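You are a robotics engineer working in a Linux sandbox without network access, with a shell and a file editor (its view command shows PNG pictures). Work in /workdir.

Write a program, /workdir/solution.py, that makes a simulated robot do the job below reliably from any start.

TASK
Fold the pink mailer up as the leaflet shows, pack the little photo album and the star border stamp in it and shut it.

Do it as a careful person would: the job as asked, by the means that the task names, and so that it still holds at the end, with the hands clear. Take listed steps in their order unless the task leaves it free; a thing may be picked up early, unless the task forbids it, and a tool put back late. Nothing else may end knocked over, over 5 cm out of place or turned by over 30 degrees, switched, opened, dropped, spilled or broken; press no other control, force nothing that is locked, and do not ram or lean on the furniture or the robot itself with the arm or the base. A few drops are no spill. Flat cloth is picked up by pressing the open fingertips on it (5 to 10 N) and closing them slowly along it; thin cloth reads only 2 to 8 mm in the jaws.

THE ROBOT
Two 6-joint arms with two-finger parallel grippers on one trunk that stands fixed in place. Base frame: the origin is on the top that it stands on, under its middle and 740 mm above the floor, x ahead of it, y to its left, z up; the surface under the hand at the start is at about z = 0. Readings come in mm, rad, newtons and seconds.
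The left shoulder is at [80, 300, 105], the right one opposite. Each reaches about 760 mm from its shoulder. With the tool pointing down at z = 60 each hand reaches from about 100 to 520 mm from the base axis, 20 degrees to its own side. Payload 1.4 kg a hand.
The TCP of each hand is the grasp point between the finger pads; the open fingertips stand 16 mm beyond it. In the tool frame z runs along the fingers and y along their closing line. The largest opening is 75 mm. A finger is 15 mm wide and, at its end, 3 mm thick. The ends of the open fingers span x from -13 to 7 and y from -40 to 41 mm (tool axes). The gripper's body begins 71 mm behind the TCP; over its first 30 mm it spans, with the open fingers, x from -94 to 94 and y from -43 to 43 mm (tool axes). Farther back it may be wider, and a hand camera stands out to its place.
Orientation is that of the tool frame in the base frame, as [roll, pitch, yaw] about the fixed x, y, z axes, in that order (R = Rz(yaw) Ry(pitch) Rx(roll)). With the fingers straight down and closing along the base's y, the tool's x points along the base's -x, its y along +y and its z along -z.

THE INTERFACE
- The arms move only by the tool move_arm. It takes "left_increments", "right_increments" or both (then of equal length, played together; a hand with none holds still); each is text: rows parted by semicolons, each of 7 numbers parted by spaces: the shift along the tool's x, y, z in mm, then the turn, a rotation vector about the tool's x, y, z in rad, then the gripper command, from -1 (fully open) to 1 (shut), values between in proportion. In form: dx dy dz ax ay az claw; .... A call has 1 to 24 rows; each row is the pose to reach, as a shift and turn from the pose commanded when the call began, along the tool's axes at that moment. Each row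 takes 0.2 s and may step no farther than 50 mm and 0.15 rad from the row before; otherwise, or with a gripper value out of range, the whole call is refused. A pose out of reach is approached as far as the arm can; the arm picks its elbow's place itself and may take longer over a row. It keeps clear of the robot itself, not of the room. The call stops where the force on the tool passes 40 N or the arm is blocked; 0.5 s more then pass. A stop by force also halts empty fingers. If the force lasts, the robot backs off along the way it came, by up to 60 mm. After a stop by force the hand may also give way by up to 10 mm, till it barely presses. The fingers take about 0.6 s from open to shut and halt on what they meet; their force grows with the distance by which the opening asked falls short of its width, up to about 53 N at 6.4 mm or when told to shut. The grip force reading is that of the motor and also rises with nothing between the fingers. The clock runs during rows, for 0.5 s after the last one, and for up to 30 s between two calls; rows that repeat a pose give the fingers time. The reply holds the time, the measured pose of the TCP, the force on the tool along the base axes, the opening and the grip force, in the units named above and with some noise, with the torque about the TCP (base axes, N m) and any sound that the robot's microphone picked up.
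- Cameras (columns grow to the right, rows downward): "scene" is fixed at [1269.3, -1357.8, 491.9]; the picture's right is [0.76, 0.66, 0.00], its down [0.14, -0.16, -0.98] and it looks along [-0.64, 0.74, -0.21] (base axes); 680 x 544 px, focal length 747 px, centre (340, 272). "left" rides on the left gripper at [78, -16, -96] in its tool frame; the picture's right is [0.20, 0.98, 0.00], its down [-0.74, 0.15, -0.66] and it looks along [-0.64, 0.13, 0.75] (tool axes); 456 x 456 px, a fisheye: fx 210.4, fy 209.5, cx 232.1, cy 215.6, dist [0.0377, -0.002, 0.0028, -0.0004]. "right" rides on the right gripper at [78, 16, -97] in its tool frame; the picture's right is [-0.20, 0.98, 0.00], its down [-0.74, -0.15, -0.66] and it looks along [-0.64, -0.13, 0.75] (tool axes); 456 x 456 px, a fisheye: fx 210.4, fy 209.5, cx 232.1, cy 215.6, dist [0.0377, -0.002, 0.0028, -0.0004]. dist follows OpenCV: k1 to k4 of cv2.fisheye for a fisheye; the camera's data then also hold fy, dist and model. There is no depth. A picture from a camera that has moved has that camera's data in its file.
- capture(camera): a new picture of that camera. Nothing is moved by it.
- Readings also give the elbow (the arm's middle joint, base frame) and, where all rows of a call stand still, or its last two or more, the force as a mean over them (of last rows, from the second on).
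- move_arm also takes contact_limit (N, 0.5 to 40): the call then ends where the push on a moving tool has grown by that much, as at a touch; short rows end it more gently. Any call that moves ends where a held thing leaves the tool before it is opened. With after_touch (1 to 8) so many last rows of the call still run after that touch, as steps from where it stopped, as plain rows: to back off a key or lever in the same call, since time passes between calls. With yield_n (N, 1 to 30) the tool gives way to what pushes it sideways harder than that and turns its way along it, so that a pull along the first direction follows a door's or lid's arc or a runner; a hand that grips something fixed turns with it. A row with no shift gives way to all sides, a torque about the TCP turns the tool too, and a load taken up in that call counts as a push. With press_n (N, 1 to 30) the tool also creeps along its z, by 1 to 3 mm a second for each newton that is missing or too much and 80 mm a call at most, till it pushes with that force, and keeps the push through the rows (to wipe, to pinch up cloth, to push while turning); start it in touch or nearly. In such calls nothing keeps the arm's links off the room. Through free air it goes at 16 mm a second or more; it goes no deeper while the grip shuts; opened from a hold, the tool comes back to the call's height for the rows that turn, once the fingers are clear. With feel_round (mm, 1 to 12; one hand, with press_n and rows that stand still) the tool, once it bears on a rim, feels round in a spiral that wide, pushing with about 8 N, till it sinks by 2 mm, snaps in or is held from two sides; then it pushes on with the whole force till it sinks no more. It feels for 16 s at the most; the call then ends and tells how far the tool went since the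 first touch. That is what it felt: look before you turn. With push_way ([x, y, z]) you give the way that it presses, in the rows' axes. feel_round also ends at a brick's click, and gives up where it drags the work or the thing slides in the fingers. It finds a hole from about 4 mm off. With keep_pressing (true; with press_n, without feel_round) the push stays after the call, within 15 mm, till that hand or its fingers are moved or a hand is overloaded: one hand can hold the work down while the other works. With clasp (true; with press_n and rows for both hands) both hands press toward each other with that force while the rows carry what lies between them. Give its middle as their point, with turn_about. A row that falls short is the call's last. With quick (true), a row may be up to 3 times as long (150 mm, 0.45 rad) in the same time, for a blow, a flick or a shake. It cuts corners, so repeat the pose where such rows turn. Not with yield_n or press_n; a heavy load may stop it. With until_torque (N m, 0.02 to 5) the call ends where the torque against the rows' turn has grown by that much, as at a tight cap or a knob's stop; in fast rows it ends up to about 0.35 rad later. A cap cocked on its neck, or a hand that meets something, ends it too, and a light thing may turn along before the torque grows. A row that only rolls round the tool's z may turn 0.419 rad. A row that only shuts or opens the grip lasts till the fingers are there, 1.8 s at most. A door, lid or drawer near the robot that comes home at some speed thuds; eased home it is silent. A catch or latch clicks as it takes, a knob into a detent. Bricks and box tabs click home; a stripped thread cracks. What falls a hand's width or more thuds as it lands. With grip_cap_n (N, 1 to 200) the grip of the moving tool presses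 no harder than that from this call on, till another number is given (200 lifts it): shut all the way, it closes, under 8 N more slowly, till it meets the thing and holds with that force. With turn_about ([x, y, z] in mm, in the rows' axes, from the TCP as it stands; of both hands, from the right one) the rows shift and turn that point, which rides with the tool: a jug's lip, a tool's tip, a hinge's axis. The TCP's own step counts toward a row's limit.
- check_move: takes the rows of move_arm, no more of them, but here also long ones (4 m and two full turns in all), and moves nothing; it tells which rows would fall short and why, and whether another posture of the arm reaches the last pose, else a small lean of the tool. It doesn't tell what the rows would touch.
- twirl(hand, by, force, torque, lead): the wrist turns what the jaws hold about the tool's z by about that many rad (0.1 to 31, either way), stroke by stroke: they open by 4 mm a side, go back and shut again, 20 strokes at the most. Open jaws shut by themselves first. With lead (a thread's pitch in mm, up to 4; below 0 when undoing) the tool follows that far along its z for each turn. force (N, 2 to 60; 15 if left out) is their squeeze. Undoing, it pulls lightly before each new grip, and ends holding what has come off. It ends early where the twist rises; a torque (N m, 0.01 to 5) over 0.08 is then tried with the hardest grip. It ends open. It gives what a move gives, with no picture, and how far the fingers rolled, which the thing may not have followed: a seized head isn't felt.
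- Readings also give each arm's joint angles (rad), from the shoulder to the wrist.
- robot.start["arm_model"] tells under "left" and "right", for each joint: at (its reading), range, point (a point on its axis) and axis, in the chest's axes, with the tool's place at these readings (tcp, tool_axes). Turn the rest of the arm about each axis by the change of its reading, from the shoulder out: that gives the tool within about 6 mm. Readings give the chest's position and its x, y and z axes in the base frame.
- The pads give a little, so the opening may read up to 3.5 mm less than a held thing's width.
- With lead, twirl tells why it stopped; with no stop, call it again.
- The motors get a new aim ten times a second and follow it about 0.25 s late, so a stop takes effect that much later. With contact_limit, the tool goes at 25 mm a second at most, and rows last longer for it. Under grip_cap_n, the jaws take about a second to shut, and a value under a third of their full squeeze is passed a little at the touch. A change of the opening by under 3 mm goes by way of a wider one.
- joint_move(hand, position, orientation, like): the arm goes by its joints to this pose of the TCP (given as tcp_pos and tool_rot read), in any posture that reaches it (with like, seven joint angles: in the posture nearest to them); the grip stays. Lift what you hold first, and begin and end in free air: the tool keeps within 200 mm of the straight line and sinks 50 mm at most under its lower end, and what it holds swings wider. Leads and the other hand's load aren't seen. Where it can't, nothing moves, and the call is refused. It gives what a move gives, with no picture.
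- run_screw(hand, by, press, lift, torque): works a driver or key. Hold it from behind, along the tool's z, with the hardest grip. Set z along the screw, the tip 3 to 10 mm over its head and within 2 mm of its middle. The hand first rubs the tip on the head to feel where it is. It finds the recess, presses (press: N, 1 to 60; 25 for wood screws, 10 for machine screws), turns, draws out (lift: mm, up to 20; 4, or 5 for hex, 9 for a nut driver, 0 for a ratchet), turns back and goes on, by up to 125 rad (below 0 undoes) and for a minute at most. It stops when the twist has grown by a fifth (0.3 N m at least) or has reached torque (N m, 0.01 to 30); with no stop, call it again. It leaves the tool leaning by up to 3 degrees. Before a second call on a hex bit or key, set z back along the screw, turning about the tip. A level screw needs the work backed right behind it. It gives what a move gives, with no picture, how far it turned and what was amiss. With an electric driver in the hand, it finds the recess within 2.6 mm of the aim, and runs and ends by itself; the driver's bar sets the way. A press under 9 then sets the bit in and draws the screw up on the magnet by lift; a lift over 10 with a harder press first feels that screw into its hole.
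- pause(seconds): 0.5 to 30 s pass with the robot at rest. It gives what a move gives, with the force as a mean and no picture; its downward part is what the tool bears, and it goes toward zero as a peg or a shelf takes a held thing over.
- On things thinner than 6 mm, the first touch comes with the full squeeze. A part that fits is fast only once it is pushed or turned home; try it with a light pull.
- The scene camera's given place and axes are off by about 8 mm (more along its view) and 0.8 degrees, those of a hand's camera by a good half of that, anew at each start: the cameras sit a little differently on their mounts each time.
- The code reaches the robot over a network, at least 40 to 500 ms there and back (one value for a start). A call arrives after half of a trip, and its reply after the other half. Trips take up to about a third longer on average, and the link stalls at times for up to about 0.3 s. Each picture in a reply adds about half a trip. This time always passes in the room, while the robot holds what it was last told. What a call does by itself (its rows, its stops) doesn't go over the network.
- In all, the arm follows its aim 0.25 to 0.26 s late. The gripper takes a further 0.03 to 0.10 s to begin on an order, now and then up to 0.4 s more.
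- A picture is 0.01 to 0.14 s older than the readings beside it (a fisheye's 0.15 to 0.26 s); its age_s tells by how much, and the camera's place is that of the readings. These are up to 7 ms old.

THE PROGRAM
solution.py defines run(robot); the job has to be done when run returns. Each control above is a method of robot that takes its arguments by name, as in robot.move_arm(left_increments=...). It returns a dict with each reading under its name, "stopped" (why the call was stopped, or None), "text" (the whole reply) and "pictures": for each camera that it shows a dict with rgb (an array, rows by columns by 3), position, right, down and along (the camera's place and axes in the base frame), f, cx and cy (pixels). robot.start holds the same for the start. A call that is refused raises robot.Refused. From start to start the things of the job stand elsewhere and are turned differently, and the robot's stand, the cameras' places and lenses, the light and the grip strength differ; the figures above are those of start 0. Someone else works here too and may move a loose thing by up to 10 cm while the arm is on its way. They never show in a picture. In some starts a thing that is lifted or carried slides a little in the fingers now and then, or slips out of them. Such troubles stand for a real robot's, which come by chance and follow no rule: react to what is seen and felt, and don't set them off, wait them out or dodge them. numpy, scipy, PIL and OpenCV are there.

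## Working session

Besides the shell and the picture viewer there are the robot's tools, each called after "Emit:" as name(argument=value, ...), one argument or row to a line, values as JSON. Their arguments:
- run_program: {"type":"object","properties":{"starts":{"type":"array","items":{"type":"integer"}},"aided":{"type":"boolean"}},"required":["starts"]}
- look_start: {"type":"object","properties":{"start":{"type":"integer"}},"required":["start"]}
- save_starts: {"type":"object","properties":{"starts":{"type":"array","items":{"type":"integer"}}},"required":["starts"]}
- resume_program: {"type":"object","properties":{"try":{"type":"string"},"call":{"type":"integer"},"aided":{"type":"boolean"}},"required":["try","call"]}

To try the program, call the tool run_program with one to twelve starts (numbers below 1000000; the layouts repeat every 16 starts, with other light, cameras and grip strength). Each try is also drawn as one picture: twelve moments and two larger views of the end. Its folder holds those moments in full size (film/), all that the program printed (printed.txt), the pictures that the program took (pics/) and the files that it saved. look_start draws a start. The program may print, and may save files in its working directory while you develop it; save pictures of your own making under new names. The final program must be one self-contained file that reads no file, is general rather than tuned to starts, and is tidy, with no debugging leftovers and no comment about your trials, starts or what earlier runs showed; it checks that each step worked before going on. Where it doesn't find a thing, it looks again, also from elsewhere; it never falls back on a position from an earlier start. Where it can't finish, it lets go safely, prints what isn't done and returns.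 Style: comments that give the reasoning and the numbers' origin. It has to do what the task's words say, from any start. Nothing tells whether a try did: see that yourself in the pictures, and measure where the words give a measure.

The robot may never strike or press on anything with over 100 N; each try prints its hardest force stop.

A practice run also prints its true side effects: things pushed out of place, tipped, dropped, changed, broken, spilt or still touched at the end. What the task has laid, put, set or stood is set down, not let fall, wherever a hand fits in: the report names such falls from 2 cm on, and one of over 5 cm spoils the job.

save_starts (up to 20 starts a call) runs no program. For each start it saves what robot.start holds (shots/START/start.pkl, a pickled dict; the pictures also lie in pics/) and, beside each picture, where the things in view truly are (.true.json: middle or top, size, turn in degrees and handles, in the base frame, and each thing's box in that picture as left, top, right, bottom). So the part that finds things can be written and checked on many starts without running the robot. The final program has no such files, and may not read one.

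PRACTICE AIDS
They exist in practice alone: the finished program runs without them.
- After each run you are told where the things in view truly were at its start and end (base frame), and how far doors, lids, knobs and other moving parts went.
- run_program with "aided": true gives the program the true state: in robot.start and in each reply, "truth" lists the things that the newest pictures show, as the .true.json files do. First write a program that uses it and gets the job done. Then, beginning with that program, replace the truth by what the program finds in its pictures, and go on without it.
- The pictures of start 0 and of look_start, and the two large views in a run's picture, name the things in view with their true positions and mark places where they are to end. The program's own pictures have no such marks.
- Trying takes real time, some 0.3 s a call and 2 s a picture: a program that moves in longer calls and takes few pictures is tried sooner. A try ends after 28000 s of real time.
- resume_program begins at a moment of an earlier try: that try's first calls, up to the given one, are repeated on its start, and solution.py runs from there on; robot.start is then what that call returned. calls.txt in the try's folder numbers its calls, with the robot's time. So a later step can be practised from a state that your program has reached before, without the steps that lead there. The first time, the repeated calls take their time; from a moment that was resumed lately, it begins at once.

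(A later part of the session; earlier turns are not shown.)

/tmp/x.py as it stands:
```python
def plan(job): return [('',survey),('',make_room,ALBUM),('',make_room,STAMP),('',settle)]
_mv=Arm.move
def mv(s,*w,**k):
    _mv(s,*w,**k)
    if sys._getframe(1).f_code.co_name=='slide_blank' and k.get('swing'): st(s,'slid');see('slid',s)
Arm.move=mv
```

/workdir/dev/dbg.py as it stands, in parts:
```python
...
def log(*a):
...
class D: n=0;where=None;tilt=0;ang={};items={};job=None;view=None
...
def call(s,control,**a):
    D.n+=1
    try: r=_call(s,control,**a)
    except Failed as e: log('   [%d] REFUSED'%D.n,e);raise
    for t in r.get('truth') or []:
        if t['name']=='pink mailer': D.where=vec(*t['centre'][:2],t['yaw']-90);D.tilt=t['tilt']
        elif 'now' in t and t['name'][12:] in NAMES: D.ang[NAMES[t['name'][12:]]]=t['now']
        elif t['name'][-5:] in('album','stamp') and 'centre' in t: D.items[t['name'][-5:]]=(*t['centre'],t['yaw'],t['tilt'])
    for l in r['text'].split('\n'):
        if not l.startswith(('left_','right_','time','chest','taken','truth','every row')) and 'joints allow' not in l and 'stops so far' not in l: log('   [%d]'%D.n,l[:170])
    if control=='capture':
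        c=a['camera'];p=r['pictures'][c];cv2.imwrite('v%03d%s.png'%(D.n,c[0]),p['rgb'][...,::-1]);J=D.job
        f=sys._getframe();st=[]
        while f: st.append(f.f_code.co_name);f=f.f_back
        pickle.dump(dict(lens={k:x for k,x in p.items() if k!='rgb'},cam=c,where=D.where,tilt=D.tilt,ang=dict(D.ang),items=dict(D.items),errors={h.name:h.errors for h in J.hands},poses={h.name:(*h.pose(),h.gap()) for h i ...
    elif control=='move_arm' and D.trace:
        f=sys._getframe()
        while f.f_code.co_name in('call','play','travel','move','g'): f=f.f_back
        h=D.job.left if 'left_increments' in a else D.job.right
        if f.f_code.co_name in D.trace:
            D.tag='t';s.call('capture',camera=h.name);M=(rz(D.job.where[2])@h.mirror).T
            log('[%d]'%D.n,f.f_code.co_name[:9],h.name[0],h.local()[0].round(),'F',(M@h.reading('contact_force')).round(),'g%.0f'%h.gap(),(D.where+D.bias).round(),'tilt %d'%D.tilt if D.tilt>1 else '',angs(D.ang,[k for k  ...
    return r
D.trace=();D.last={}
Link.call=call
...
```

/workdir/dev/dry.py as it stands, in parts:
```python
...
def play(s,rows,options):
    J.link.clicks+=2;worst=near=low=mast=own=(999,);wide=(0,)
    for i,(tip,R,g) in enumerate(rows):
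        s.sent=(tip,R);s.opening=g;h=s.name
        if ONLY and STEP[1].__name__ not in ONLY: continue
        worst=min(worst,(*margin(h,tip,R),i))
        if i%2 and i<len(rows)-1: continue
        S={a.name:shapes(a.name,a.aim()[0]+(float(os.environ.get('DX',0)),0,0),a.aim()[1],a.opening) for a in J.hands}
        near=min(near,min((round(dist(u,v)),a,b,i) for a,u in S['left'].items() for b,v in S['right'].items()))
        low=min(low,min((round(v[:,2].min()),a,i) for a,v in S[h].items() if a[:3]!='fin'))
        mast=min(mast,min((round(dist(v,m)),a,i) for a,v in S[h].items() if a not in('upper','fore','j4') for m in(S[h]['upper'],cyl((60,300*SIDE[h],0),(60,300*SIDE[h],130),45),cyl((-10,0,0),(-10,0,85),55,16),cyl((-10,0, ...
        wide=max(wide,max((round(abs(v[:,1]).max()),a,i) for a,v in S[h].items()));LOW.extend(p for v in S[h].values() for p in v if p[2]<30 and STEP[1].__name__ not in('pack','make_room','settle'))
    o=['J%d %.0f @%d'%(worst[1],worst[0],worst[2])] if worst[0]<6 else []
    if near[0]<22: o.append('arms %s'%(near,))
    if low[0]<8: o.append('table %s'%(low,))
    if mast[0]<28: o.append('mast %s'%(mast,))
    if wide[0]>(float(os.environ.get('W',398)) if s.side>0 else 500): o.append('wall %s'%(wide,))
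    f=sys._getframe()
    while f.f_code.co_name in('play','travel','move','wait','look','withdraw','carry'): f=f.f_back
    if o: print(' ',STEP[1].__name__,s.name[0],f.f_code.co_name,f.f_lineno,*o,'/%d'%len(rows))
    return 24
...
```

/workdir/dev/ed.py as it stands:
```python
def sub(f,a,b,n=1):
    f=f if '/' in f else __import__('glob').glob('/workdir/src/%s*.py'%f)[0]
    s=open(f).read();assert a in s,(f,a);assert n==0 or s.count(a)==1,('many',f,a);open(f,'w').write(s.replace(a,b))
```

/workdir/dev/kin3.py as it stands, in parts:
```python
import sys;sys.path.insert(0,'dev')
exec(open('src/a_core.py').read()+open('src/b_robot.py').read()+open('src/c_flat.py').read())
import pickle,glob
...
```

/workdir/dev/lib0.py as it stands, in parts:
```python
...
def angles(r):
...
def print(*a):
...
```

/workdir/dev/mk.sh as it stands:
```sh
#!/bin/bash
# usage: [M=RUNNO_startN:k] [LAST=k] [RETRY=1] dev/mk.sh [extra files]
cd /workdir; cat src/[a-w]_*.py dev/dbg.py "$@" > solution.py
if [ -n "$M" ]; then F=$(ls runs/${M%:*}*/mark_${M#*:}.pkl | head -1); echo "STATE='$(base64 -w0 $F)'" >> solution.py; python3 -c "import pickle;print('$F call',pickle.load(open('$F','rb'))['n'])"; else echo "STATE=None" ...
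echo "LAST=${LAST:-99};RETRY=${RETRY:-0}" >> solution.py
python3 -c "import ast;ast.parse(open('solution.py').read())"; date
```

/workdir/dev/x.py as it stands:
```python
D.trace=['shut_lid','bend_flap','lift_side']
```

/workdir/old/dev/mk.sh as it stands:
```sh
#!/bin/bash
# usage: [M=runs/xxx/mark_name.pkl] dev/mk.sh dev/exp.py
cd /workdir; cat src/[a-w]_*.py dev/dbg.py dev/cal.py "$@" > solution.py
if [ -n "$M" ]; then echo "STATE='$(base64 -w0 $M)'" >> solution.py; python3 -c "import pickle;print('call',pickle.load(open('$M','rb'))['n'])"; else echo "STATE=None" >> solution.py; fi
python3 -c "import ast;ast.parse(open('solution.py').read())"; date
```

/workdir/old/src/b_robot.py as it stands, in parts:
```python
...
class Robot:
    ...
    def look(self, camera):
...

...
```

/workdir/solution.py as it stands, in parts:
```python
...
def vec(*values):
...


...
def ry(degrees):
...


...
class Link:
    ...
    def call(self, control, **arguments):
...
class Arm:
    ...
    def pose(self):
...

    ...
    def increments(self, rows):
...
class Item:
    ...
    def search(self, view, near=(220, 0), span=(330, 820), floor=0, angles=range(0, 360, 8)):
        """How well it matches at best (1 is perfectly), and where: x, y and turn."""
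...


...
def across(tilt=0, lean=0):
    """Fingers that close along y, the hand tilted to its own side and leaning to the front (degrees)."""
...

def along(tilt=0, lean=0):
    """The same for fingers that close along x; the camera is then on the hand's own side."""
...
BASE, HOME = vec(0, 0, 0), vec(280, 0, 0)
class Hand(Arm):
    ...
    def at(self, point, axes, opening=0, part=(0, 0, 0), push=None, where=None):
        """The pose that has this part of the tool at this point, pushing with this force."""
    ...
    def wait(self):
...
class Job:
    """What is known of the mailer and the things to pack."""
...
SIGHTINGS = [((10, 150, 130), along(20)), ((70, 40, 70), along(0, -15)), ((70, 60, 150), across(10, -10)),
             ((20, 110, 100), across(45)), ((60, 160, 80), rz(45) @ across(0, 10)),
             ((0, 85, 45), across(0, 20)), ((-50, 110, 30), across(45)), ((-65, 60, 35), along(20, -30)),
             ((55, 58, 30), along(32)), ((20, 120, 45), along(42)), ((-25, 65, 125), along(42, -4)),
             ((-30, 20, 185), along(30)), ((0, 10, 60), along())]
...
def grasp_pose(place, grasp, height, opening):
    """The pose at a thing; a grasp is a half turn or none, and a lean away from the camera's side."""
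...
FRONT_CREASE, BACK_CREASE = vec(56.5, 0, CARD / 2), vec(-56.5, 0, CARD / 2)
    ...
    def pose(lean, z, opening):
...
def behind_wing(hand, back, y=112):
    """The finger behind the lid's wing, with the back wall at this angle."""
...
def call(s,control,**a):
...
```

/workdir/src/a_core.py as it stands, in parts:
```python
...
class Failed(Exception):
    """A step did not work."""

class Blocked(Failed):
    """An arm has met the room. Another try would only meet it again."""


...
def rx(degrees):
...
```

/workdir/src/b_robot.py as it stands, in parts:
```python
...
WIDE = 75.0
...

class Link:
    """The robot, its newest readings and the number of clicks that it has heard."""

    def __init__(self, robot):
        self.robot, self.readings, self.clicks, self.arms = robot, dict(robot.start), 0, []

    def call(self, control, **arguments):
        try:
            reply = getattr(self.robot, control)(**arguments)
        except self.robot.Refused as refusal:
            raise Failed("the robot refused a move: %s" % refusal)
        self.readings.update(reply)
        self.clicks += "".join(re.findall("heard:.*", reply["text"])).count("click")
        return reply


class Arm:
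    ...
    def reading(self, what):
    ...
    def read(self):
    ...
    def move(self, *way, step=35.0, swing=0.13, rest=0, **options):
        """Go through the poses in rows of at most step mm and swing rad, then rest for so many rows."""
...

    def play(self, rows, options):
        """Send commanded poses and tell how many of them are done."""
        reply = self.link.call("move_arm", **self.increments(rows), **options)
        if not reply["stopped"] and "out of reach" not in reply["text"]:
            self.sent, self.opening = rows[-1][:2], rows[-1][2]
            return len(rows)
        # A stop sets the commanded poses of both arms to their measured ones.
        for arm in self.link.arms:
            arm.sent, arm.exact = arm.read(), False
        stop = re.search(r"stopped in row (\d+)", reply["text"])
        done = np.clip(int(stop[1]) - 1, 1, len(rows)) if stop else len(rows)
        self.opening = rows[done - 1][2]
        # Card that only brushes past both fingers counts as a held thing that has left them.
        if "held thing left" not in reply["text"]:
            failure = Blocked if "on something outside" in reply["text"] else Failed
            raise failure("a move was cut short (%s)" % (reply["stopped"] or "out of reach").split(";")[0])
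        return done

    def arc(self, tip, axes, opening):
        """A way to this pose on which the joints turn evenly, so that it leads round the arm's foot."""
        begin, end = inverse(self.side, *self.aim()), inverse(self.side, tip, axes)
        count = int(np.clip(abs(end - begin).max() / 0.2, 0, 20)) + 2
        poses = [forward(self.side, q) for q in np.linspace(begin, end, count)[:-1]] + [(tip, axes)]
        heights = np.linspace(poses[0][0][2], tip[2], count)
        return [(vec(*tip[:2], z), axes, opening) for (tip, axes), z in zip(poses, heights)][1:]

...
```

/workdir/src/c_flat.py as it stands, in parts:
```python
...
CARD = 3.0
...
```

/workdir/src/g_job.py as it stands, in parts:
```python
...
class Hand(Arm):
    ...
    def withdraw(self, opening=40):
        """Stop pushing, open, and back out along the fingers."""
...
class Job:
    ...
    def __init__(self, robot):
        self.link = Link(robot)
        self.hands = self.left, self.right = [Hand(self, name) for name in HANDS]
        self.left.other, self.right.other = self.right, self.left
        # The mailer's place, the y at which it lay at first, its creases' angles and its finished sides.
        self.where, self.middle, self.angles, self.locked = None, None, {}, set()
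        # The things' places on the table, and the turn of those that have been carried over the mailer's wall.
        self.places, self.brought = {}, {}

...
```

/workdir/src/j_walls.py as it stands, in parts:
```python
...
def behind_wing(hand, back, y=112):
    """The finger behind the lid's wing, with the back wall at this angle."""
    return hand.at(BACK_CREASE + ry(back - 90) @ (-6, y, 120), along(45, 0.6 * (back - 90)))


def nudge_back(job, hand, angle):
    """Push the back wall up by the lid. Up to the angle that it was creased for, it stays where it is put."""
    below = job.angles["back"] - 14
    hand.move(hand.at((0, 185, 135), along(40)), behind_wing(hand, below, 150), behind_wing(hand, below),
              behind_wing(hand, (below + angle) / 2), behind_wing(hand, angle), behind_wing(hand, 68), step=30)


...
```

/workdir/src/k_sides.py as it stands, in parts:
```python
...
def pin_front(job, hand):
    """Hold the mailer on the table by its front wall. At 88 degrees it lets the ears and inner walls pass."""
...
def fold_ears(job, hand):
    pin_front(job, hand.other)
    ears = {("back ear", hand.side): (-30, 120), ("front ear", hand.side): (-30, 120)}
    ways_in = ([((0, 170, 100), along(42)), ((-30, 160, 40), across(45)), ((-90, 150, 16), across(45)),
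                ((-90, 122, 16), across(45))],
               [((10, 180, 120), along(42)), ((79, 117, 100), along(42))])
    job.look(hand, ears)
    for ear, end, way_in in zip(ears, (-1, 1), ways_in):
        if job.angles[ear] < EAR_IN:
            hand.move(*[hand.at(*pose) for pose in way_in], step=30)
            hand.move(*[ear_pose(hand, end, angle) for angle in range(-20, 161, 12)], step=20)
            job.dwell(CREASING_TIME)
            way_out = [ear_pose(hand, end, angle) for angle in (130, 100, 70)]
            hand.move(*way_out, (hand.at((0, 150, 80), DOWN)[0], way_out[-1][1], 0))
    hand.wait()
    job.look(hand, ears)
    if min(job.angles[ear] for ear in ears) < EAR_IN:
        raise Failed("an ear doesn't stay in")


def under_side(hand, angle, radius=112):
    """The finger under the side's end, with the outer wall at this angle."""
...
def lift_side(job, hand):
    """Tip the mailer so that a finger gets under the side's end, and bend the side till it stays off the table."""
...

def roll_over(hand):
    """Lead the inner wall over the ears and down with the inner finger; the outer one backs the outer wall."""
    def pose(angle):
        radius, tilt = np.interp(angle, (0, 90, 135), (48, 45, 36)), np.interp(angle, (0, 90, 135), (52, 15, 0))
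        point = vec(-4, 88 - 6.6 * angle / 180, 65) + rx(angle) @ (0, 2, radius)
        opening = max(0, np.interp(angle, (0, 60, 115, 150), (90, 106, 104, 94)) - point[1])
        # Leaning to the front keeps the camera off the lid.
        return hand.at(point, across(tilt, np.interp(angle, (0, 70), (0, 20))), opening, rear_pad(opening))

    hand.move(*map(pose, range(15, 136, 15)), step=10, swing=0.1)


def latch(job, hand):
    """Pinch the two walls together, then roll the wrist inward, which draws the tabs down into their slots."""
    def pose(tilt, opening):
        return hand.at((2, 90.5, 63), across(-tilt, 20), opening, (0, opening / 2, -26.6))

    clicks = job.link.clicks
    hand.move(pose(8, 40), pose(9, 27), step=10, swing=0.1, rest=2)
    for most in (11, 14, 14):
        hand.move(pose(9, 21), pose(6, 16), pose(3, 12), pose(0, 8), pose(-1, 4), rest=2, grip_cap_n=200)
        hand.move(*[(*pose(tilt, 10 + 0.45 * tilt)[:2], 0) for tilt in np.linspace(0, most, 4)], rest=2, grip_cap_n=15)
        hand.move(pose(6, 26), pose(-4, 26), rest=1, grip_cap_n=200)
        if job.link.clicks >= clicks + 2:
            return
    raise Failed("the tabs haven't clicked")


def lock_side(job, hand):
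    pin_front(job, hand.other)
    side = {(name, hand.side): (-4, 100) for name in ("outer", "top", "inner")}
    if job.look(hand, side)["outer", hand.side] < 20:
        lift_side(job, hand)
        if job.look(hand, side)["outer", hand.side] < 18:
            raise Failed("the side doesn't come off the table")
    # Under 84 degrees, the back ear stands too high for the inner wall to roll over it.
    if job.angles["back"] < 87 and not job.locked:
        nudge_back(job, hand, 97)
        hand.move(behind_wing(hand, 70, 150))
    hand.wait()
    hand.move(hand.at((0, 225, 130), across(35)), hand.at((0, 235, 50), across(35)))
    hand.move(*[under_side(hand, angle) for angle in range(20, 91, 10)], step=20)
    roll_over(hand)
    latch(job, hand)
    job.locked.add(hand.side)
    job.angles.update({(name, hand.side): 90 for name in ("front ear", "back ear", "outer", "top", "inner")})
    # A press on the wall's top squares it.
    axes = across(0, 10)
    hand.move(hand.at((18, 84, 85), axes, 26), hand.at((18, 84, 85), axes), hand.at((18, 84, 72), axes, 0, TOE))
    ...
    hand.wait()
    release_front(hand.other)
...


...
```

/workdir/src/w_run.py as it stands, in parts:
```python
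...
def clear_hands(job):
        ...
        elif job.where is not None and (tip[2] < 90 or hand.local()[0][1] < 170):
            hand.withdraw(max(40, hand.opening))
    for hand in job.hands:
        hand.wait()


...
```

```bash
cd /workdir && grep -h "out of reach" runs/*/log.txt | cut -c1-220 | tail -5; grep -n "^24[6-9]" runs/058_start36/calls.txt | cut -c1-250; cat dev/geo.py; sed -i 's/if mast\[0\]<28/if mast[0]<float(os.environ.get("MAST",28))/' dev/dry.py; W=600 MAST=50 DX=-9 python3 dev/dry.py 240 3 | grep mast
```

```text
   [245] right hand out of reach, approached as far as the arm can: row 9 (row 9: the arm would meet the robot's body; short by 10.0 mm and 0.035 rad)
FAIL Failed('the right arm was stopped: out of reach') [('fold_side', 1273), ('g', 1490), ('nudge_back', 1149)]
   [247] right hand out of reach, approached as far as the arm can: row 9 (row 9: the arm would meet the robot's body; short by 5.0 mm and 0.017 rad)
   [249] right hand out of reach, approached as far as the arm can: row 4 (row 4: the arm would meet the robot's body; short by 26.0 mm and 0.0 rad)
FAIL Failed('a move was cut short (out of reach)') [('attempt', 1565), ('clear_hands', 1552), ('withdraw', 803)]
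246:246 405.1 s capture
247:247 408.1 s move_arm
248:248 409.7 s move_arm
249:249 411.6 s move_arm
import glob,itertools,pickle,json
for f in sorted(glob.glob('/workdir/src/[a-w]_*.py')): exec(open(f).read())
from scipy.spatial import ConvexHull
np.set_printoptions(precision=1,suppress=True,linewidth=200)
def box(x,y,z): return np.array(list(itertools.product(x,y,z)),float)
def cyl(a,b,r,n=10):
    a,b=vec(*a),vec(*b);d=(b-a)/np.linalg.norm(b-a);u=np.cross(d,(.3,.5,.81));u/=np.linalg.norm(u);v=np.cross(d,u)
    return np.array([p+r*(u*np.cos(t)+v*np.sin(t)) for p in(a,b) for t in np.arange(n)*2*np.pi/n])
def shapes(hand,tip,R,g):
    s=SIDE[hand];S={}
    for k in(1,-1):
        f=np.vstack([box((-6,7),(0,2.5),[0]),box((-34,7),(0,8),[-28]),box((-55,7),(0,17),[-51]),box((-55,7),(0,22),[-64])])
        S['fin%+d'%k]=(f+(0,g/2,0))*(1,k,1)
        S['arm%+d'%k]=(np.vstack([box((-55,0),(0,10),[-51]),box((-97,0),(0,10),[-64])])+(0,g/2,0))*(1,k,1)
    S['body']=box((-94,7),(-45,45),(-68,-94));S['plug']=box((-94,-70),(-15,15),(-90,-118))
    S['motor']=cyl((-44,0,-90),(-44,0,-200),30)
    S['j5']=cyl((-44,0,-182),(-44,0,-183),32)
    S['stalk']=cyl((-15,0,-122),(78,-16*s,-117),5)
    S['cam']=box((70,98),(-16*s-14,-16*s+12),(-105,-133))
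    S={k:v@R.T+tip for k,v in S.items()}
    q=inverse(s,tip,R);pl=turn([0,0,-s*q[0]]);sl=vec(q[1],q[1]+q[2]-FOREARM_BEND,q[1]+q[2]+q[3]);P=[ARM_FOOT*(1,s,1)+pl@vec(20,0,105)]
    for l,a in zip((UPPER_ARM,FOREARM,WRIST_LINK),sl): P.append(P[-1]+pl@vec(l*np.sin(a),0,l*np.cos(a)))
    out=pl@vec(-np.cos(sl[2]),0,np.sin(sl[2]))
    S['j5']=cyl(P[3]+30*out,P[3]+90*out,31)
    S['j4']=cyl(P[2]-35*pl[:,1],P[2]+35*pl[:,1],32)
    up=pl@vec(-np.cos(sl[1]+FOREARM_BEND),0,np.sin(sl[1]+FOREARM_BEND))
    S['fore']=cyl(P[1]+60*up,P[2],30);S['upper']=cyl(P[0],P[1],35)
    return S
def slabs(where,ang):
    o={}
    for n,(A,b) in panel_frames(ang).items():
        c=np.array([(x,y,z) for z in(0,3) for x,y in PANELS[n][3]]);o[n]=placed(where,c@A.T+b)
    return o
from scipy.optimize import nnls
def dist(A,B):
    """Distance of two convex hulls; negative depth where they overlap."""
    ca,cb=A.mean(0),B.mean(0);lo=np.linalg.norm(ca-cb)-np.linalg.norm(A-ca,axis=1).max()-np.linalg.norm(B-cb,axis=1).max()
    if lo>40: return lo
    M=np.zeros((5,len(A)+len(B)));M[:3]=np.vstack([A-ca,-(B-ca)]).T;M[3,:len(A)]=1e4;M[4,len(A):]=1e4
    d=nnls(M,vec(0,0,0,1e4,1e4))[1]
    if d>.02: return d
    return ConvexHull((A[:,None]-B[None]).reshape(-1,3)).equations[:,3].max()
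def margin(hand,tip,R):
    q=inverse(SIDE[hand],tip,R);m=np.degrees(np.minimum(q-JOINT_LOW,JOINT_HIGH-q))
    if np.linalg.norm(forward(SIDE[hand],q)[0]-tip)>1: return -99,0
    return m.min(),m.argmin()+1
def nm(n): return n if isinstance(n,str) else n[0].replace('front ','f').replace('back ','b')+'+-'[n[1]<0]
import re
def report(where,ang,poses,lim=8,tag='',skip='^$'):
    B=slabs(where,ang);B['mast']=cyl((-10,0,0),(-10,0,85),55,16);B['pole']=cyl((-10,0,80),(-110,0,500),20);B['leaflet']=box((-300,-100),(-600,600),(0,300));SS={h:shapes(h,*p) for h,p in poses.items()};o=[]
    for h,S in SS.items():
        m,j=margin(h,*poses[h][:2])
        if m<8: o.append('%s J%d %.0f'%(h[0],j,m))
        for k,v in S.items():
            if v[:,2].min()<lim and not k.startswith('fin'): o.append('%s.%s/table %.0f'%(h[0],k,v[:,2].min()))
            for n,b in B.items():
                d=dist(v,b)
                if d<lim: o.append('%s.%s/%s %.0f'%(h[0],k,nm(n),d))
    if len(SS)==2:
        d,a,b=min((dist(u,v),a,b) for a,u in SS['left'].items() for b,v in SS['right'].items())
        w=np.linalg.norm(np.subtract(*[p[0]-p[1]@vec(44,0,167) for p in poses.values()]))
        o.append('| arms %s/%s %.0f wr %.0f'%(a,b,d,w))
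    print(tag,' '.join(x for x in o if not re.search(skip,x)))
def along_x(h): return rz(-90*SIDE[h])@DOWN
def Wp(w,p,R,g=0,at=vec(0,0,0)): M=rz(w[2]);return placed(w,p)-M@R@at,M@R,g
def overlay(im,view,S,col,sc=1):
    for v in S.values():
        p=view.pixels(v)*sc+(sc-1)/2
        if abs(p).max()<5000: cv2.polylines(im,[cv2.convexHull(np.round(p).astype(np.int32))],True,col,1,cv2.LINE_AA)
  survey r measure_arms 28 mast (40, 'body', 12) /18
  survey l measure_arms 31 mast (42, 'cam', 12) /14
  survey l measure_arms 31 mast (46, 'stalk', 0) /8
  survey l measure_arms 31 mast (45, 'cam', 8) /16
  survey l measure_arms 31 mast (43, 'cam', 4) /10
  survey l measure_arms 31 mast (42, 'cam', 2) /10
  survey l measure_arms 28 mast (41, 'body', 22) /24
  survey l measure_arms 28 mast (41, 'stalk', 2) /4
  survey r measure_arms 31 mast (44, 'cam', 2) /5
  survey r measure_arms 31 mast (46, 'stalk', 0) /8
  survey r measure_arms 31 mast (40, 'cam', 4) /16
  survey r measure_arms 31 mast (41, 'cam', 4) /10
  survey r measure_arms 31 mast (41, 'cam', 2) /10
  survey r measure_arms 45 mast (41, 'body', 22) /24
  survey r measure_arms 45 mast (41, 'stalk', 2) /4
  make_room r find 18 J4 3 @15 mast (41, 'arm+1', 6) /18
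  make_room r pick_up 57 mast (40, 'body', 0) /7
  make_room r set_aside 90 mast (24, 'cam', 7) /8
  make_room r set_aside 92 mast (22, 'cam', 0) /1
  make_room r let_go_of 83 mast (22, 'cam', 0) /9
  make_room r make_room 104 mast (38, 'cam', 0) /19
  make_room l find 18 J4 3 @23 mast (40, 'arm-1', 6) wall (628, 'j5', 23) /24
  make_room l find 18 J4 3 @0 mast (44, 'arm+1', 0) wall (628, 'j5', 1) /2
  make_room l make_room 104 J4 3 @0 mast (40, 'arm-1', 6) wall (619, 'j5', 0) /24
  make_room l make_room 104 mast (41, 'stalk', 0) /2
  settle l slide_blank 62 J4 2 @3 mast (44, 'fin+1', 2) /6
  settle l slide_blank 67 mast (42, 'arm+1', 2) /6
  settle l slide_blank 70 mast (42, 'stalk', 10) /19
  settle l slide_blank 72 J4 6 @4 arms (3, 'j5', 'body', 4) mast (43, 'body', 4) /5
  settle l slide_blank 62 mast (45, 'stalk', 0) /6
  settle l measure_arms 31 mast (42, 'cam', 2) /4
  settle l measure_arms 31 mast (46, 'stalk', 0) /8
  settle l measure_arms 31 mast (45, 'cam', 8) /16
  settle l measure_arms 31 mast (43, 'cam', 4) /10
  settle l measure_arms 31 mast (42, 'cam', 2) /10
  settle l measure_arms 31 mast (41, 'cam', 2) /14
  settle l measure_arms 31 mast (41, 'cam', 14) /20
  settle l measure_arms 31 mast (47, 'arm-1', 0) /7
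  settle l measure_arms 31 mast (44, 'arm-1', 4) /6
  settle l measure_arms 31 mast (43, 'cam', 2) /5
  settle l measure_arms 31 mast (42, 'arm+1', 0) /8
  settle l measure_arms 35 mast (48, 'cam', 0) /3
  settle l measure_arms 38 mast (41, 'cam', 1) /2
  settle l measure_arms 28 mast (40, 'cam', 0) /9
  settle r measure_arms 31 mast (44, 'cam', 2) /5
  settle r measure_arms 31 mast (46, 'stalk', 0) /8
  settle r measure_arms 31 mast (40, 'cam', 4) /16
  settle r measure_arms 31 mast (41, 'cam', 4) /10
  settle r measure_arms 31 mast (41, 'cam', 2) /10
  settle r measure_arms 31 mast (48, 'cam', 6) /8
  settle r measure_arms 31 mast (44, 'stalk', 2) /14
  settle r measure_arms 31 mast (41, 'cam', 14) /20
  settle r measure_arms 31 mast (47, 'arm+1', 0) /7
  settle r measure_arms 31 mast (44, 'arm+1', 4) /6
  settle r measure_arms 31 mast (45, 'cam', 2) /5
  settle r measure_arms 31 mast (42, 'arm-1', 0) /8
  settle r measure_arms 38 mast (46, 'motor', 1) /2
  settle r measure_arms 45 mast (41, 'stalk', 6) /9
  lift_front r lift_front 28 mast (46, 'stalk', 0) /8
  lift_front r lift_front 36 mast (48, 'motor', 3) /4
  lift_front r lift_front 36 mast (42, 'motor', 0) /4
  lift_front r lift_front 40 mast (46, 'motor', 6) /8
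  start_back r pinch_front 48 mast (43, 'cam', 2) /4
  start_back l start_back 81 mast (49, 'stalk', 0) /8
  start_back l start_back 93 mast (46, 'plug', 4) /8
  start_back l start_back 99 arms (19, 'j5', 'body', 0) mast (42, 'arm-1', 9) /10
  start_back l start_back 101 mast (41, 'stalk', 2) /5
  start_back r start_back 102 mast (40, 'body', 0) /9
  start_back r start_back 104 mast (43, 'cam', 0) /19
  crease_back r crease_back 131 mast (41, 'stalk', 4) /7
  crease_back l crease_back 133 mast (47, 'arm-1', 3) /4
  crease_back l bear_on 65 mast (49, 'motor', 0) /3
  crease_back r nudge_back 123 mast (28, 'cam', 8) /18
  crease_back r crease_back 145 mast (40, 'stalk', 0) /15
  crease_back r crease_back 147 mast (46, 'motor', 2) /7
  crease_back r crease_back 149 mast (41, 'fin+1', 12) /17
  crease_back r crease_back 150 mast (41, 'body', 0) /5
  crease_back l crease_back 151 mast (45, 'motor', 2) /5
  crease_back l crease_back 152 mast (40, 'motor', 2) /6
  fold_ears r pin_front 12 mast (41, 'stalk', 4) /7
  fold_ears r fold_ears 38 mast (44, 'stalk', 0) /6
  fold_ears r fold_ears 41 mast (23, 'cam', 18) /21
  fold_ears r fold_ears 42 mast (43, 'stalk', 4) /16
  fold_ears r fold_ears 41 mast (43, 'motor', 10) /17
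  fold_ears r fold_ears 45 mast (42, 'motor', 5) /6
  fold_ears r fold_ears 46 mast (41, 'stalk', 2) /5
  fold_ears r fold_ears 47 mast (44, 'stalk', 0) /6
  fold_side r lift_side 61 mast (41, 'cam', 0) /16
  fold_side r lift_side 65 mast (41, 'cam', 0) /3
  fold_side r lift_side 67 mast (40, 'body', 20) /21
  fold_side r lift_side 69 mast (40, 'body', 0) /16
  fold_side r lock_side 105 mast (44, 'stalk', 0) /6
  fold_side r nudge_back 123 mast (26, 'cam', 8) /17
  fold_side r lock_side 110 mast (28, 'cam', 0) /2
  fold_side r lock_side 111 mast (41, 'stalk', 4) /6
  fold_side r lock_side 112 mast (40, 'body', 2) /16
  fold_side r lock_side 113 mast (40, 'motor', 2) /10
  fold_side r roll_over 81 mast (43, 'cam', 12) /15
  fold_side r latch 92 J4 3 @0 mast (45, 'cam', 4) /7
  fold_side r latch 93 J4 2 @3 mast (47, 'cam', 0) /6
  fold_side r latch 94 J4 4 @0 mast (48, 'cam', 4) /5
  fold_side r lock_side 122 J4 4 @2 mast (43, 'cam', 2) /3
  fold_side r lock_side 123 J4 5 @0 mast (41, 'stalk', 20) /22
  fold_side l lock_side 125 mast (41, 'stalk', 6) /9
  fold_side r fold_side 131 mast (44, 'stalk', 0) /6
  fold_ears l fold_ears 38 mast (44, 'stalk', 0) /6
  fold_ears l fold_ears 41 mast (26, 'cam', 18) /21
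  fold_ears l fold_ears 42 mast (43, 'stalk', 4) /16
  fold_ears l fold_ears 41 mast (43, 'motor', 10) /17
  fold_ears l fold_ears 45 mast (42, 'motor', 5) /6
  fold_ears l fold_ears 46 mast (41, 'stalk', 2) /5
  fold_ears l fold_ears 47 mast (44, 'stalk', 0) /6
  fold_side l lift_side 61 mast (43, 'motor', 12) /16
  fold_side l lift_side 65 mast (42, 'cam', 0) /3
  fold_side l lift_side 67 mast (40, 'body', 20) /21
  fold_side l lift_side 69 mast (40, 'body', 0) /16
  fold_side l lock_side 105 mast (44, 'stalk', 0) /6
  fold_side l lock_side 111 mast (41, 'stalk', 4) /6
  fold_side l lock_side 112 mast (40, 'body', 2) /16
  fold_side l lock_side 113 mast (40, 'motor', 2) /10
  fold_side l roll_over 81 mast (44, 'stalk', 10) /15
  fold_side l latch 92 J4 3 @0 mast (46, 'cam', 4) /7
  fold_side l latch 93 J4 2 @3 mast (48, 'stalk', 0) /6
  fold_side l lock_side 122 J4 4 @2 mast (44, 'cam', 2) /3
  fold_side l lock_side 123 J4 5 @0 mast (41, 'stalk', 20) /22
  fold_side r lock_side 125 mast (41, 'stalk', 6) /9
  fold_side l fold_side 131 mast (44, 'stalk', 0) /6
  pack l pack 154 mast (41, 'stalk', 4) /6
  pack r pack 155 mast (44, 'stalk', 0) /6
  pack r pack 162 mast (41, 'stalk', 4) /6
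  pack r pick_up 57 mast (34, 'cam', 16) /19
  pack r pick_up 66 mast (25, 'cam', 1) /2
  pack r pick_up 67 mast (22, 'cam', 1) /2
  pack r pick_up 69 mast (22, 'cam', 0) /7
  pack r pick_up 71 mast (23, 'cam', 0) /2
  pack r lay_in 129 mast (26, 'cam', 0) /18
  pack r lay_in 134 mast (43, 'cam', 0) /13
  pack r lay_in 135 mast (47, 'cam', 0) /5
  pack r let_go_of 83 mast (46, 'cam', 6) /9
  pack r centre 144 mast (42, 'cam', 2) /8
  pack r let_go_of 83 mast (45, 'cam', 6) /9
  pack r leave_mailer 117 mast (44, 'arm+1', 1) /2
  pack r leave_mailer 118 mast (41, 'stalk', 6) /9
  pack l pack 155 mast (44, 'stalk', 0) /6
  pack l pack 162 mast (41, 'stalk', 4) /6
  pack l pick_up 57 mast (40, 'stalk', 16) wall (679, 'j5', 19) /20
  pack l pick_up 66 mast (45, 'stalk', 0) wall (679, 'j5', 1) /2
  pack l lay_in 129 mast (41, 'stalk', 12) wall (660, 'j5', 0) /24
  pack l lay_in 134 mast (41, 'cam', 0) /13
  pack l lay_in 135 mast (45, 'cam', 0) /4
  pack l let_go_of 83 mast (43, 'cam', 6) /8
  pack l centre 144 mast (41, 'cam', 2) /7
  pack l let_go_of 83 J4 5 @5 mast (43, 'cam', 6) /8
  pack l leave_mailer 117 mast (41, 'cam', 0) /2
  pack l leave_mailer 118 mast (41, 'stalk', 6) /9
  fold_wing l fold_wing 32 mast (47, 'stalk', 0) /9
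  fold_wing l pinch_flap 24 mast (40, 'motor', 4) /14
  fold_wing l fold_wing 35 mast (47, 'j5', 0) /5
  fold_wing r fold_wing 42 mast (42, 'body', 2) /9
  fold_wing r fold_wing 43 mast (41, 'stalk', 2) /13
  fold_wing r fold_wing 45 mast (49, 'body', 5) /6
  fold_wing l fold_wing 46 mast (46, 'stalk', 5) /6
  fold_wing l fold_wing 47 mast (41, 'stalk', 6) /10
  fold_wing r pinch_flap 24 J4 6 @2 mast (42, 'cam', 8) /14
  fold_wing r fold_wing 35 mast (45, 'fin-1', 0) /6
  fold_wing l fold_wing 42 mast (42, 'body', 2) /9
  fold_wing l fold_wing 43 mast (41, 'stalk', 2) /13
  fold_wing l fold_wing 45 mast (49, 'body', 5) /6
  fold_wing r fold_wing 46 mast (41, 'cam', 4) /6
  fold_wing r fold_wing 47 mast (41, 'stalk', 6) /10
  shut_lid l shut_lid 80 mast (41, 'stalk', 4) /6
  shut_lid r shut_lid 82 mast (46, 'stalk', 0) /10
  shut_lid r pinch_flap 24 mast (47, 'fin-1', 6) /14
  shut_lid r bend_flap 67 mast (49, 'plug', 0) /7
  shut_lid l hold_side 56 mast (47, 'body', 0) /6
  shut_lid l hold_side 57 mast (42, 'stalk', 6) /16
  shut_lid l hold_side 58 mast (49, 'stalk', 0) /8
  shut_lid r bend_flap 70 mast (40, 'body', 23) /24
  shut_lid r bend_flap 70 mast (41, 'arm-1', 0) /1
  shut_lid r bend_flap 72 mast (40, 'cam', 0) /15
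  shut_lid r bend_flap 73 mast (41, 'stalk', 8) /14
  shut_lid r shut_lid 103 mast (42, 'body', 0) /10
  shut_lid r shut_lid 107 mast (40, 'cam', 10) /19
  shut_lid r shut_lid 114 mast (44, 'arm+1', 9) /10
  shut_lid l shut_lid 115 mast (45, 'stalk', 2) /5
  shut_lid l shut_lid 116 mast (40, 'body', 14) /18
  shut_lid r shut_lid 118 mast (44, 'motor', 2) /4
  shut_lid r shut_lid 119 mast (41, 'stalk', 6) /8
```

```bash
cd /workdir && cat > dev/probe.py <<'E'
def run(robot):
    J=Job(robot);J.where=HOME.copy()
    for h in J.hands: h.wait()
    h=J.right
    def margin(tag,pose):
        o=[]
        for d in (vec(-1,0,0),vec(0,-1,0),vec(0,0,-1),vec(0,0,1)):
            rows=[h.at((0,185,135),along(40))]+[(pose[0]+d*s,pose[1],0) for s in range(-12,57,4)]
            t=J.link.call('check_move',**h.increments(rows))['text']
            m=re.search(r'row (\d+): ([^;]*)',t)
            o.append('%d %s'%(-12+4*(int(m[1])-2),m[2][-12:]) if m else 'ok')
        print(tag,o)
    for x in (312,280):
        J.where=vec(x,0,0)
        for b in ((55,68) if x>300 else (68,)):
            for y in (150,140,112): margin('wing x%d b%d y%d'%(x,b,y),behind_wing(h,b,y))
            for tilt,k in ((45,.3),(38,.6),(38,.3),(30,.6)):
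                margin('  tilt %d k %.1f'%(tilt,k),h.at(BACK_CREASE+ry(b-90)@(-6,150,120),along(tilt,k*(b-90))))
    J.where=HOME.copy()
    margin('ear150',h.at((-90,150,16),across(45)));margin('ear122',h.at((-90,122,16),across(45)))
    margin('aside',grasp_pose(vec(250,-298,0),(0,0),8,0));margin('aside hi',grasp_pose(vec(250,-298,0),(0,0),78,0))
    margin('wingfold',h.at((-90,165,140),along(45,-4),where=HOME+(35,-25,3)))
    margin('toe',h.at((-110,150,60),along(18,-10),where=HOME+(85,20,-3)))
    margin('toe2',h.at((-90,220,155),along(15),where=HOME+(85,20,-3)))
    for s in SIGHTINGS: margin('sight %s'%(s[0],),h.at(*s))
E
cat src/[a-w]_*.py dev/probe.py > solution.py
```

```text
(no output)
```

Emit:
run_program(
  starts=[0],
  aided=true,
)

```text
start 0: the program ran to its end; ended at 97 s after 168 calls; force stops 0; side effects: none; picture: runs/059_start0/film.png
truly, at the start (base frame, mm): pink mailer middle [248.0, -33.0, 2.0], turned 71.0 degrees; little photo album middle [157.0, -425.0, 10.0], turned -87.0 degrees; pink mailer inside top [244.0, -32.0, 3.0], turned 71.0 degrees; star border stamp middle [177.0, 250.0, 11.0], turned 84.0 degrees; pink mailer right inner wall middle [310.0, 146.0, 2.0], turned to 0.0 degrees (shut 90.0, open 0.0); pink mailer right wall top middle [298.0, 113.0, 2.0], turned to 0.0 degrees (shut 90.0, open 0.0); pink mailer right outer wall middle [287.0, 80.0, 2.0], turned to -0.0 degrees (shut 90.0, open 0.0); pink mailer right front ear middle [366.0, 42.0, 2.0], turned to -0.0 degrees (shut 90.0, open 0.0); pink mailer right back ear middle [202.0, 99.0, 2.0], turned to 0.0 degrees (shut 90.0, open 0.0); pink mailer right lid wing middle [115.0, 119.0, 2.0], turned to 0.0 degrees (shut 90.0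, open 0.0); pink mailer left inner wall middle [186.0, -212.0, 2.0], turned to 0.0 degrees (shut 90.0, open 0.0); folded cream baby top middle [-149.0, -787.0, 34.0], turned 91.0 degrees; folded blue baby top middle [-154.0, -788.0, 14.0], turned 89.0 degrees; pink mailer front wall middle [331.0, -62.0, 2.0], turned to 0.0 degrees (shut 90.0, open 0.0); cream keepsake tray middle [-152.0, -790.0, 13.0], turned 90.0 degrees; pink mailer left wall top middle [197.0, -179.0, 2.0], turned to 0.0 degrees (shut 90.0, open 0.0)
truly, at the end (base frame, mm): pink mailer middle [248.0, -33.0, 2.0], turned 71.0 degrees; little photo album middle [157.0, -425.0, 10.0], turned -87.0 degrees; pink mailer inside top [244.0, -32.0, 3.0], turned 71.0 degrees; star border stamp middle [177.0, 250.0, 11.0], turned 84.0 degrees; pink mailer left front ear middle [294.0, -165.0, 2.0], turned to -0.0 degrees (shut 90.0, open 0.0); pink mailer right inner wall middle [310.0, 146.0, 2.0], turned to 0.0 degrees (shut 90.0, open 0.0); pink mailer left inner wall middle [186.0, -212.0, 2.0], turned to 0.0 degrees (shut 90.0, open 0.0); pink mailer left wall top middle [197.0, -179.0, 2.0], turned to 0.0 degrees (shut 90.0, open 0.0); pink mailer right wall top middle [298.0, 113.0, 2.0], turned to 0.0 degrees (shut 90.0, open 0.0); pink mailer left outer wall middle [208.0, -147.0, 2.0], turned to -0.0 degrees (shut 90.0, open 0.0); pink mailer right outer wall middle [287.0, 80.0, 2.0], turned to -0.0 degrees (shut 90.0, open 0.0); pink mailer right back ear middle [202.0, 99.0, 2.0], turned to 0.0 degrees (shut 90.0, open 0.0); pink mailer front wall middle [331.0, -62.0, 2.0], turned to 0.0 degrees (shut 90.0, open 0.0); pink mailer right front ear middle [366.0, 42.0, 2.0], turned to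 -0.0 degrees (shut 90.0, open 0.0); pink mailer left back ear middle [130.0, -109.0, 2.0], turned to 0.0 degrees (shut 90.0, open 0.0); pink mailer right lid wing middle [115.0, 119.0, 2.0], turned to 0.0 degrees (shut 90.0, open 0.0)
truly, parts that move: pink mailer right inner wall turns from 90 (shut) to 0 (open) degrees: 0 at the start, 0 to 0 on the way, 0 at the end; pink mailer right wall top turns from 90 (shut) to 0 (open) degrees: 0 at the start, 0 to 0 on the way, 0 at the end; pink mailer right outer wall turns from 90 (shut) to 0 (open) degrees: -0 at the start, -0 to -0 on the way, -0 at the end; pink mailer right front ear turns from 90 (shut) to 0 (open) degrees: -0 at the start, -0 to -0 on the way, -0 at the end; pink mailer right back ear turns from 90 (shut) to 0 (open) degrees: 0 at the start, 0 to 0 on the way, 0 at the end; pink mailer right lid wing turns from 90 (shut) to 0 (open) degrees: 0 at the start, 0 to 0 on the way, 0 at the end; pink mailer left inner wall turns from 90 (shut) to 0 (open) degrees: 0 at the start, 0 to 0 on the way, 0 at the end; pink mailer front wall turns from 90 (shut) to 0 (open) degrees: 0 at the start, 0 to 0 on the way, 0 at the end
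wing x312 b55 y150 ["24 robot's body", 'ok', 'ok', 'ok']
wing x312 b55 y140 ["24 robot's body", 'ok', 'ok', 'ok']
wing x312 b55 y112 ["36 robot's body", 'ok', 'ok', 'ok']
  tilt 45 k 0.3 ["28 robot's body", 'ok', 'ok', 'ok']
  tilt 38 k 0.6 ["24 robot's body", 'ok', 'ok', 'ok']
  tilt 38 k 0.3 ["40 robot's body", 'ok', 'ok', 'ok']
  tilt 30 k 0.6 ["32 robot's body", 'ok', 'ok', 'ok']
wing x312 b68 y150 ['ok', 'ok', 'ok', 'ok']
wing x312 b68 y140 ['ok', 'ok', 'ok', 'ok']
wing x312 b68 y112 ['ok', 'ok', 'ok', 'ok']
  tilt 45 k 0.3 ['ok', 'ok', 'ok', 'ok']
  tilt 38 k 0.6 ['ok', 'ok', 'ok', 'ok']
  tilt 38 k 0.3 ['ok', 'ok', 'ok', 'ok']
  tilt 30 k 0.6 ['ok', 'ok', 'ok', 'ok']
wing x280 b68 y150 ["28 robot's body", 'ok', 'ok', 'ok']
wing x280 b68 y140 ["28 robot's body", 'ok', 'ok', 'ok']
wing x280 b68 y112 ["32 robot's body", 'ok', 'ok', 'ok']
  tilt 45 k 0.3 ["28 robot's body", 'ok', 'ok', 'ok']
  tilt 38 k 0.6 ["36 robot's body", 'ok', 'ok', 'ok']
  tilt 38 k 0.3 ["44 robot's body", 'ok', 'ok', 'ok']
  tilt 30 k 0.6 ["44 robot's body", 'ok', 'ok', 'ok']
ear150 ["24 robot's body", "20 robot's body", "48 robot's body", "-12 robot's body"]
ear122 ['ok', "48 robot's body", 'ok', 'ok']
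aside ["24 robot's body", 'ok', 'ok', 'ok']
aside hi ['ok', 'ok', 'ok', 'ok']
wingfold ['ok', '36 he shoulder)', 'ok', '48 he shoulder)']
toe ['ok', 'ok', 'ok', 'ok']
toe2 ['ok', 'ok', 'ok', '36 he shoulder)']
sight (10, 150, 130) ['ok', 'ok', 'ok', 'ok']
sight (70, 40, 70) ['ok', 'ok', 'ok', 'ok']
sight (70, 60, 150) ['ok', 'ok', 'ok', '56 he shoulder)']
sight (20, 110, 100) ['ok', 'ok', 'ok', 'ok']
sight (60, 160, 80) ['ok', 'ok', 'ok', 'ok']
sight (0, 85, 45) ['ok', 'ok', 'ok', '40 he shoulder)']
sight (-50, 110, 30) ['ok', 'ok', 'ok', 'ok']
sight (-65, 60, 35) ['ok', 'ok', 'ok', 'ok']
sight (55, 58, 30) ['ok', 'ok', 'ok', 'ok']
sight (20, 120, 45) ['ok', 'ok', 'ok', 'ok']
sight (-25, 65, 125) ['ok', 'ok', 'ok', 'ok']
sight (-30, 20, 185) ['ok', 'ok', 'ok', 'ok']
sight (0, 10, 60) ['ok', 'ok', 'ok', 'ok']
```

```bash
cd /workdir && python3 - <<'E'
exec(open('dev/ed.py').read())
s=open('src/b_robot.py').read()
a=s.index('    def play(self');b=s.index('    def arc(self')
s=s[:a]+'''    def play(self, rows, options):
        """Send commanded poses and tell how many of them are done."""
        reply = self.link.call("move_arm", **self.increments(rows), **options)
        text, done = reply["text"], len(rows)
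        self.sent, unsure = rows[-1][:2], []
        if reply["stopped"]:
            # A stop sets the commanded poses of both arms to their measured ones.
            done, unsure = number_after("stopped in row", text, done + 1) - 1, self.link.arms
        elif "out of reach" in text:
            done, unsure = number_after("as far as the arm can: row", text, done), [self]
        for arm in unsure:
            arm.sent, arm.exact = arm.read(), False
        done = np.clip(done, 1, len(rows))
        self.opening = rows[done - 1][2]
        # Card that only brushes past both fingers counts as a held thing that has left them.
        if reply["stopped"] and "held thing left" not in text:
            failure = Blocked if "on something outside" in text else Stopped
            raise failure("a move was " + reply["stopped"].split(";")[0])
        # The ways through free air have this much room for a pose that the arm doesn't quite reach.
        if number_after("short by", text, 0) > 14:
            raise Failed("a pose is out of the %s hand's reach" % self.name)
        return done

'''+s[b:]
s=s.replace('''class Link:''','''def number_after(words, text, otherwise):
    found = re.search(words + r"s? (\\d+)", text)
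    return int(found[1]) if found else otherwise


class Link:''')
open('src/b_robot.py','w').write(s)
sub('a','''class Blocked(Failed):''','''class Stopped(Failed):
    """The force on a hand has ended a move."""


class Blocked(Failed):''')
sub('j','''    return hand.at(BACK_CREASE + ry(back - 90) @ (-6, y, 120), along(45, 0.6 * (back - 90)))''',
'''    # Near the lid the tilt keeps the gripper off it; farther out, less tilt keeps the camera off the shoulder.
    tilt = np.interp(y, (112, 150), (45, 38))
    return hand.at(BACK_CREASE + ry(back - 90) @ (-6, y, 120), along(tilt, 0.4 * (back - 90)))''')
sub('j','job.angles["back"] - 14','job.angles["back"] - 11')
sub('k','((-90, 150, 16), across(45))','((-88, 147, 16), across(45, 6))')
sub('k','''def roll_over(hand):''','''def take_up_again(hand, outer):
    """Take a side that was rolled and has sprung open between the fingers, and stand it up with the outer one."""
    def pose(angle, back=0):
        tilt, lean, opening = (np.interp(angle, (35, 90), ends) for ends in ((52, 18), (0, 20), (WIDE, 56)))
        point = vec(-4, 88.2, CARD / 2) + rx(angle) @ (0, 50, -4)
        return hand.at(point, across(tilt, lean), opening, (0, opening / 2, back))

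    hand.move(pose(outer - 14, 60), *map(pose, np.linspace(outer - 14, 86, 7)), step=15, swing=0.1)


def roll_over(hand, first):''')
sub('k','range(15, 136, 15)','range(first, 136, 15)')
sub('k','''    for most in (11, 14, 14):
        hand.move(pose(9, 21), pose(6, 16), pose(3, 12), pose(0, 8), pose(-1, 4), rest=2, grip_cap_n=200)
        hand.move(*[(*pose(tilt, 10 + 0.45 * tilt)[:2], 0) for tilt in np.linspace(0, most, 4)], rest=2, grip_cap_n=15)
''','''    for most in (11, 14, 14):
        # Where the two hands pull against each other, the stop eases them, and the next round goes on from there.
        with suppress(Stopped):
            hand.move(pose(9, 21), pose(6, 16), pose(3, 12), pose(0, 8), pose(-1, 4), rest=2, grip_cap_n=200)
            hand.move(*[(*pose(tilt, 10 + 0.45 * tilt)[:2], 0) for tilt in np.linspace(0, most, 4)],
                      rest=2, grip_cap_n=15)
''')
sub('a','import re\n','import re\nfrom contextlib import suppress\n')
s=open('src/k_sides.py').read()
a=s.index('def lock_side');b=s.index('    latch(job, hand)\n    job.locked')
s=s[:a]+'''def raise_side(job, hand):
    side = {(name, hand.side): (-4, 100) for name in ("outer", "top", "inner")}
    if job.look(hand, side)["outer", hand.side] < 20:
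        lift_side(job, hand)
        if job.look(hand, side)["outer", hand.side] < 18:
            raise Failed("the side doesn't come off the table")
    # Under 84 degrees, the back ear stands too high for the inner wall to roll over it.
    if job.angles["back"] < 87 and not job.locked:
        nudge_back(job, hand, 97)
        hand.move(behind_wing(hand, 70, 150))
    hand.wait()
    hand.move(hand.at((0, 225, 130), across(35)), hand.at((0, 235, 50), across(35)))
    hand.move(*[under_side(hand, angle) for angle in range(20, 91, 10)], step=20)


def lock_side(job, hand):
    pin_front(job, hand.other)
    outer = "outer", hand.side
    if hand.side in job.rolled:
        take_up_again(hand, job.look(hand, {outer: (35, 90)})[outer])
        roll_over(hand, 120)
    else:
        raise_side(job, hand)
        roll_over(hand, 15)
        job.rolled.add(hand.side)
        # Should it be let go before it is locked, the crease's rule leaves it at these angles.
        job.angles.update({outer: 50, ("top", hand.side): 52, ("inner", hand.side): 58})
'''+s[b:]
open('src/k_sides.py','w').write(s)
sub('g','''        # The mailer's place, the y at which it lay at first, its creases' angles and its finished sides.
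        self.where, self.middle, self.angles, self.locked = None, None, {}, set()
''','''        # The mailer's place, the y at which it lay at first, and its creases' angles.
        self.where, self.middle, self.angles = None, None, {}
        # The sides whose inner wall has been rolled over, and those whose tabs have clicked.
        self.rolled, self.locked = set(), set()
''')
sub('w','''            hand.withdraw(max(40, hand.opening))
''','''            # The way back may end at the robot's own body; the hand is then clear enough to go on.
            with suppress(Failed):
                hand.withdraw(max(40, hand.opening))
''')
sub('dev/dbg.py',"""    if control=='capture':""","""    if control=='move_arm':
        F={h.name[0]:vec(*h.reading('contact_force')) for h in D.job.hands}
        if max(map(np.linalg.norm,F.values()))>D.big:
            f=sys._getframe()
            while f.f_code.co_name in('call','play','travel','move','g'): f=f.f_back
            log('   [%d] BIG'%D.n,f.f_code.co_name,f.f_lineno,*[x for k,v in F.items() for x in(k,v.round())])
    if control=='capture':""")
sub('dev/dbg.py',"D.trace=();","D.trace=();D.big=27;")
E
W=600 MAST=36 DX=-9 python3 dev/dry.py 240 3 crease_back fold_ears fold_side| grep mast;  echo "D.trace=['latch','roll_over','take_up_again'];D.big=15" > dev/x.py; M=058_start32:10 LAST=11 RETRY=1 dev/mk.sh dev/x.py
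```

```text
  fold_ears r fold_ears 41 mast (28, 'cam', 18) /21
  fold_side r nudge_back 125 mast (34, 'cam', 13) /14
  fold_side r raise_side 122 mast (31, 'cam', 0) /2
  fold_ears l fold_ears 41 mast (29, 'cam', 18) /21
runs/058_start32/mark_10.pkl call 296
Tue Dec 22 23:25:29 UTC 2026
```

```bash
cd /workdir && python3 - <<'E'
exec(open('dev/ed.py').read())
sub('k','hand.move(behind_wing(hand, 70, 150))','hand.move(behind_wing(hand, 74, 150))')
E
M=058_start32:10 LAST=11 RETRY=1 dev/mk.sh dev/x.py
```

```text
runs/058_start32/mark_10.pkl call 296
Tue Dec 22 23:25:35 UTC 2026
```

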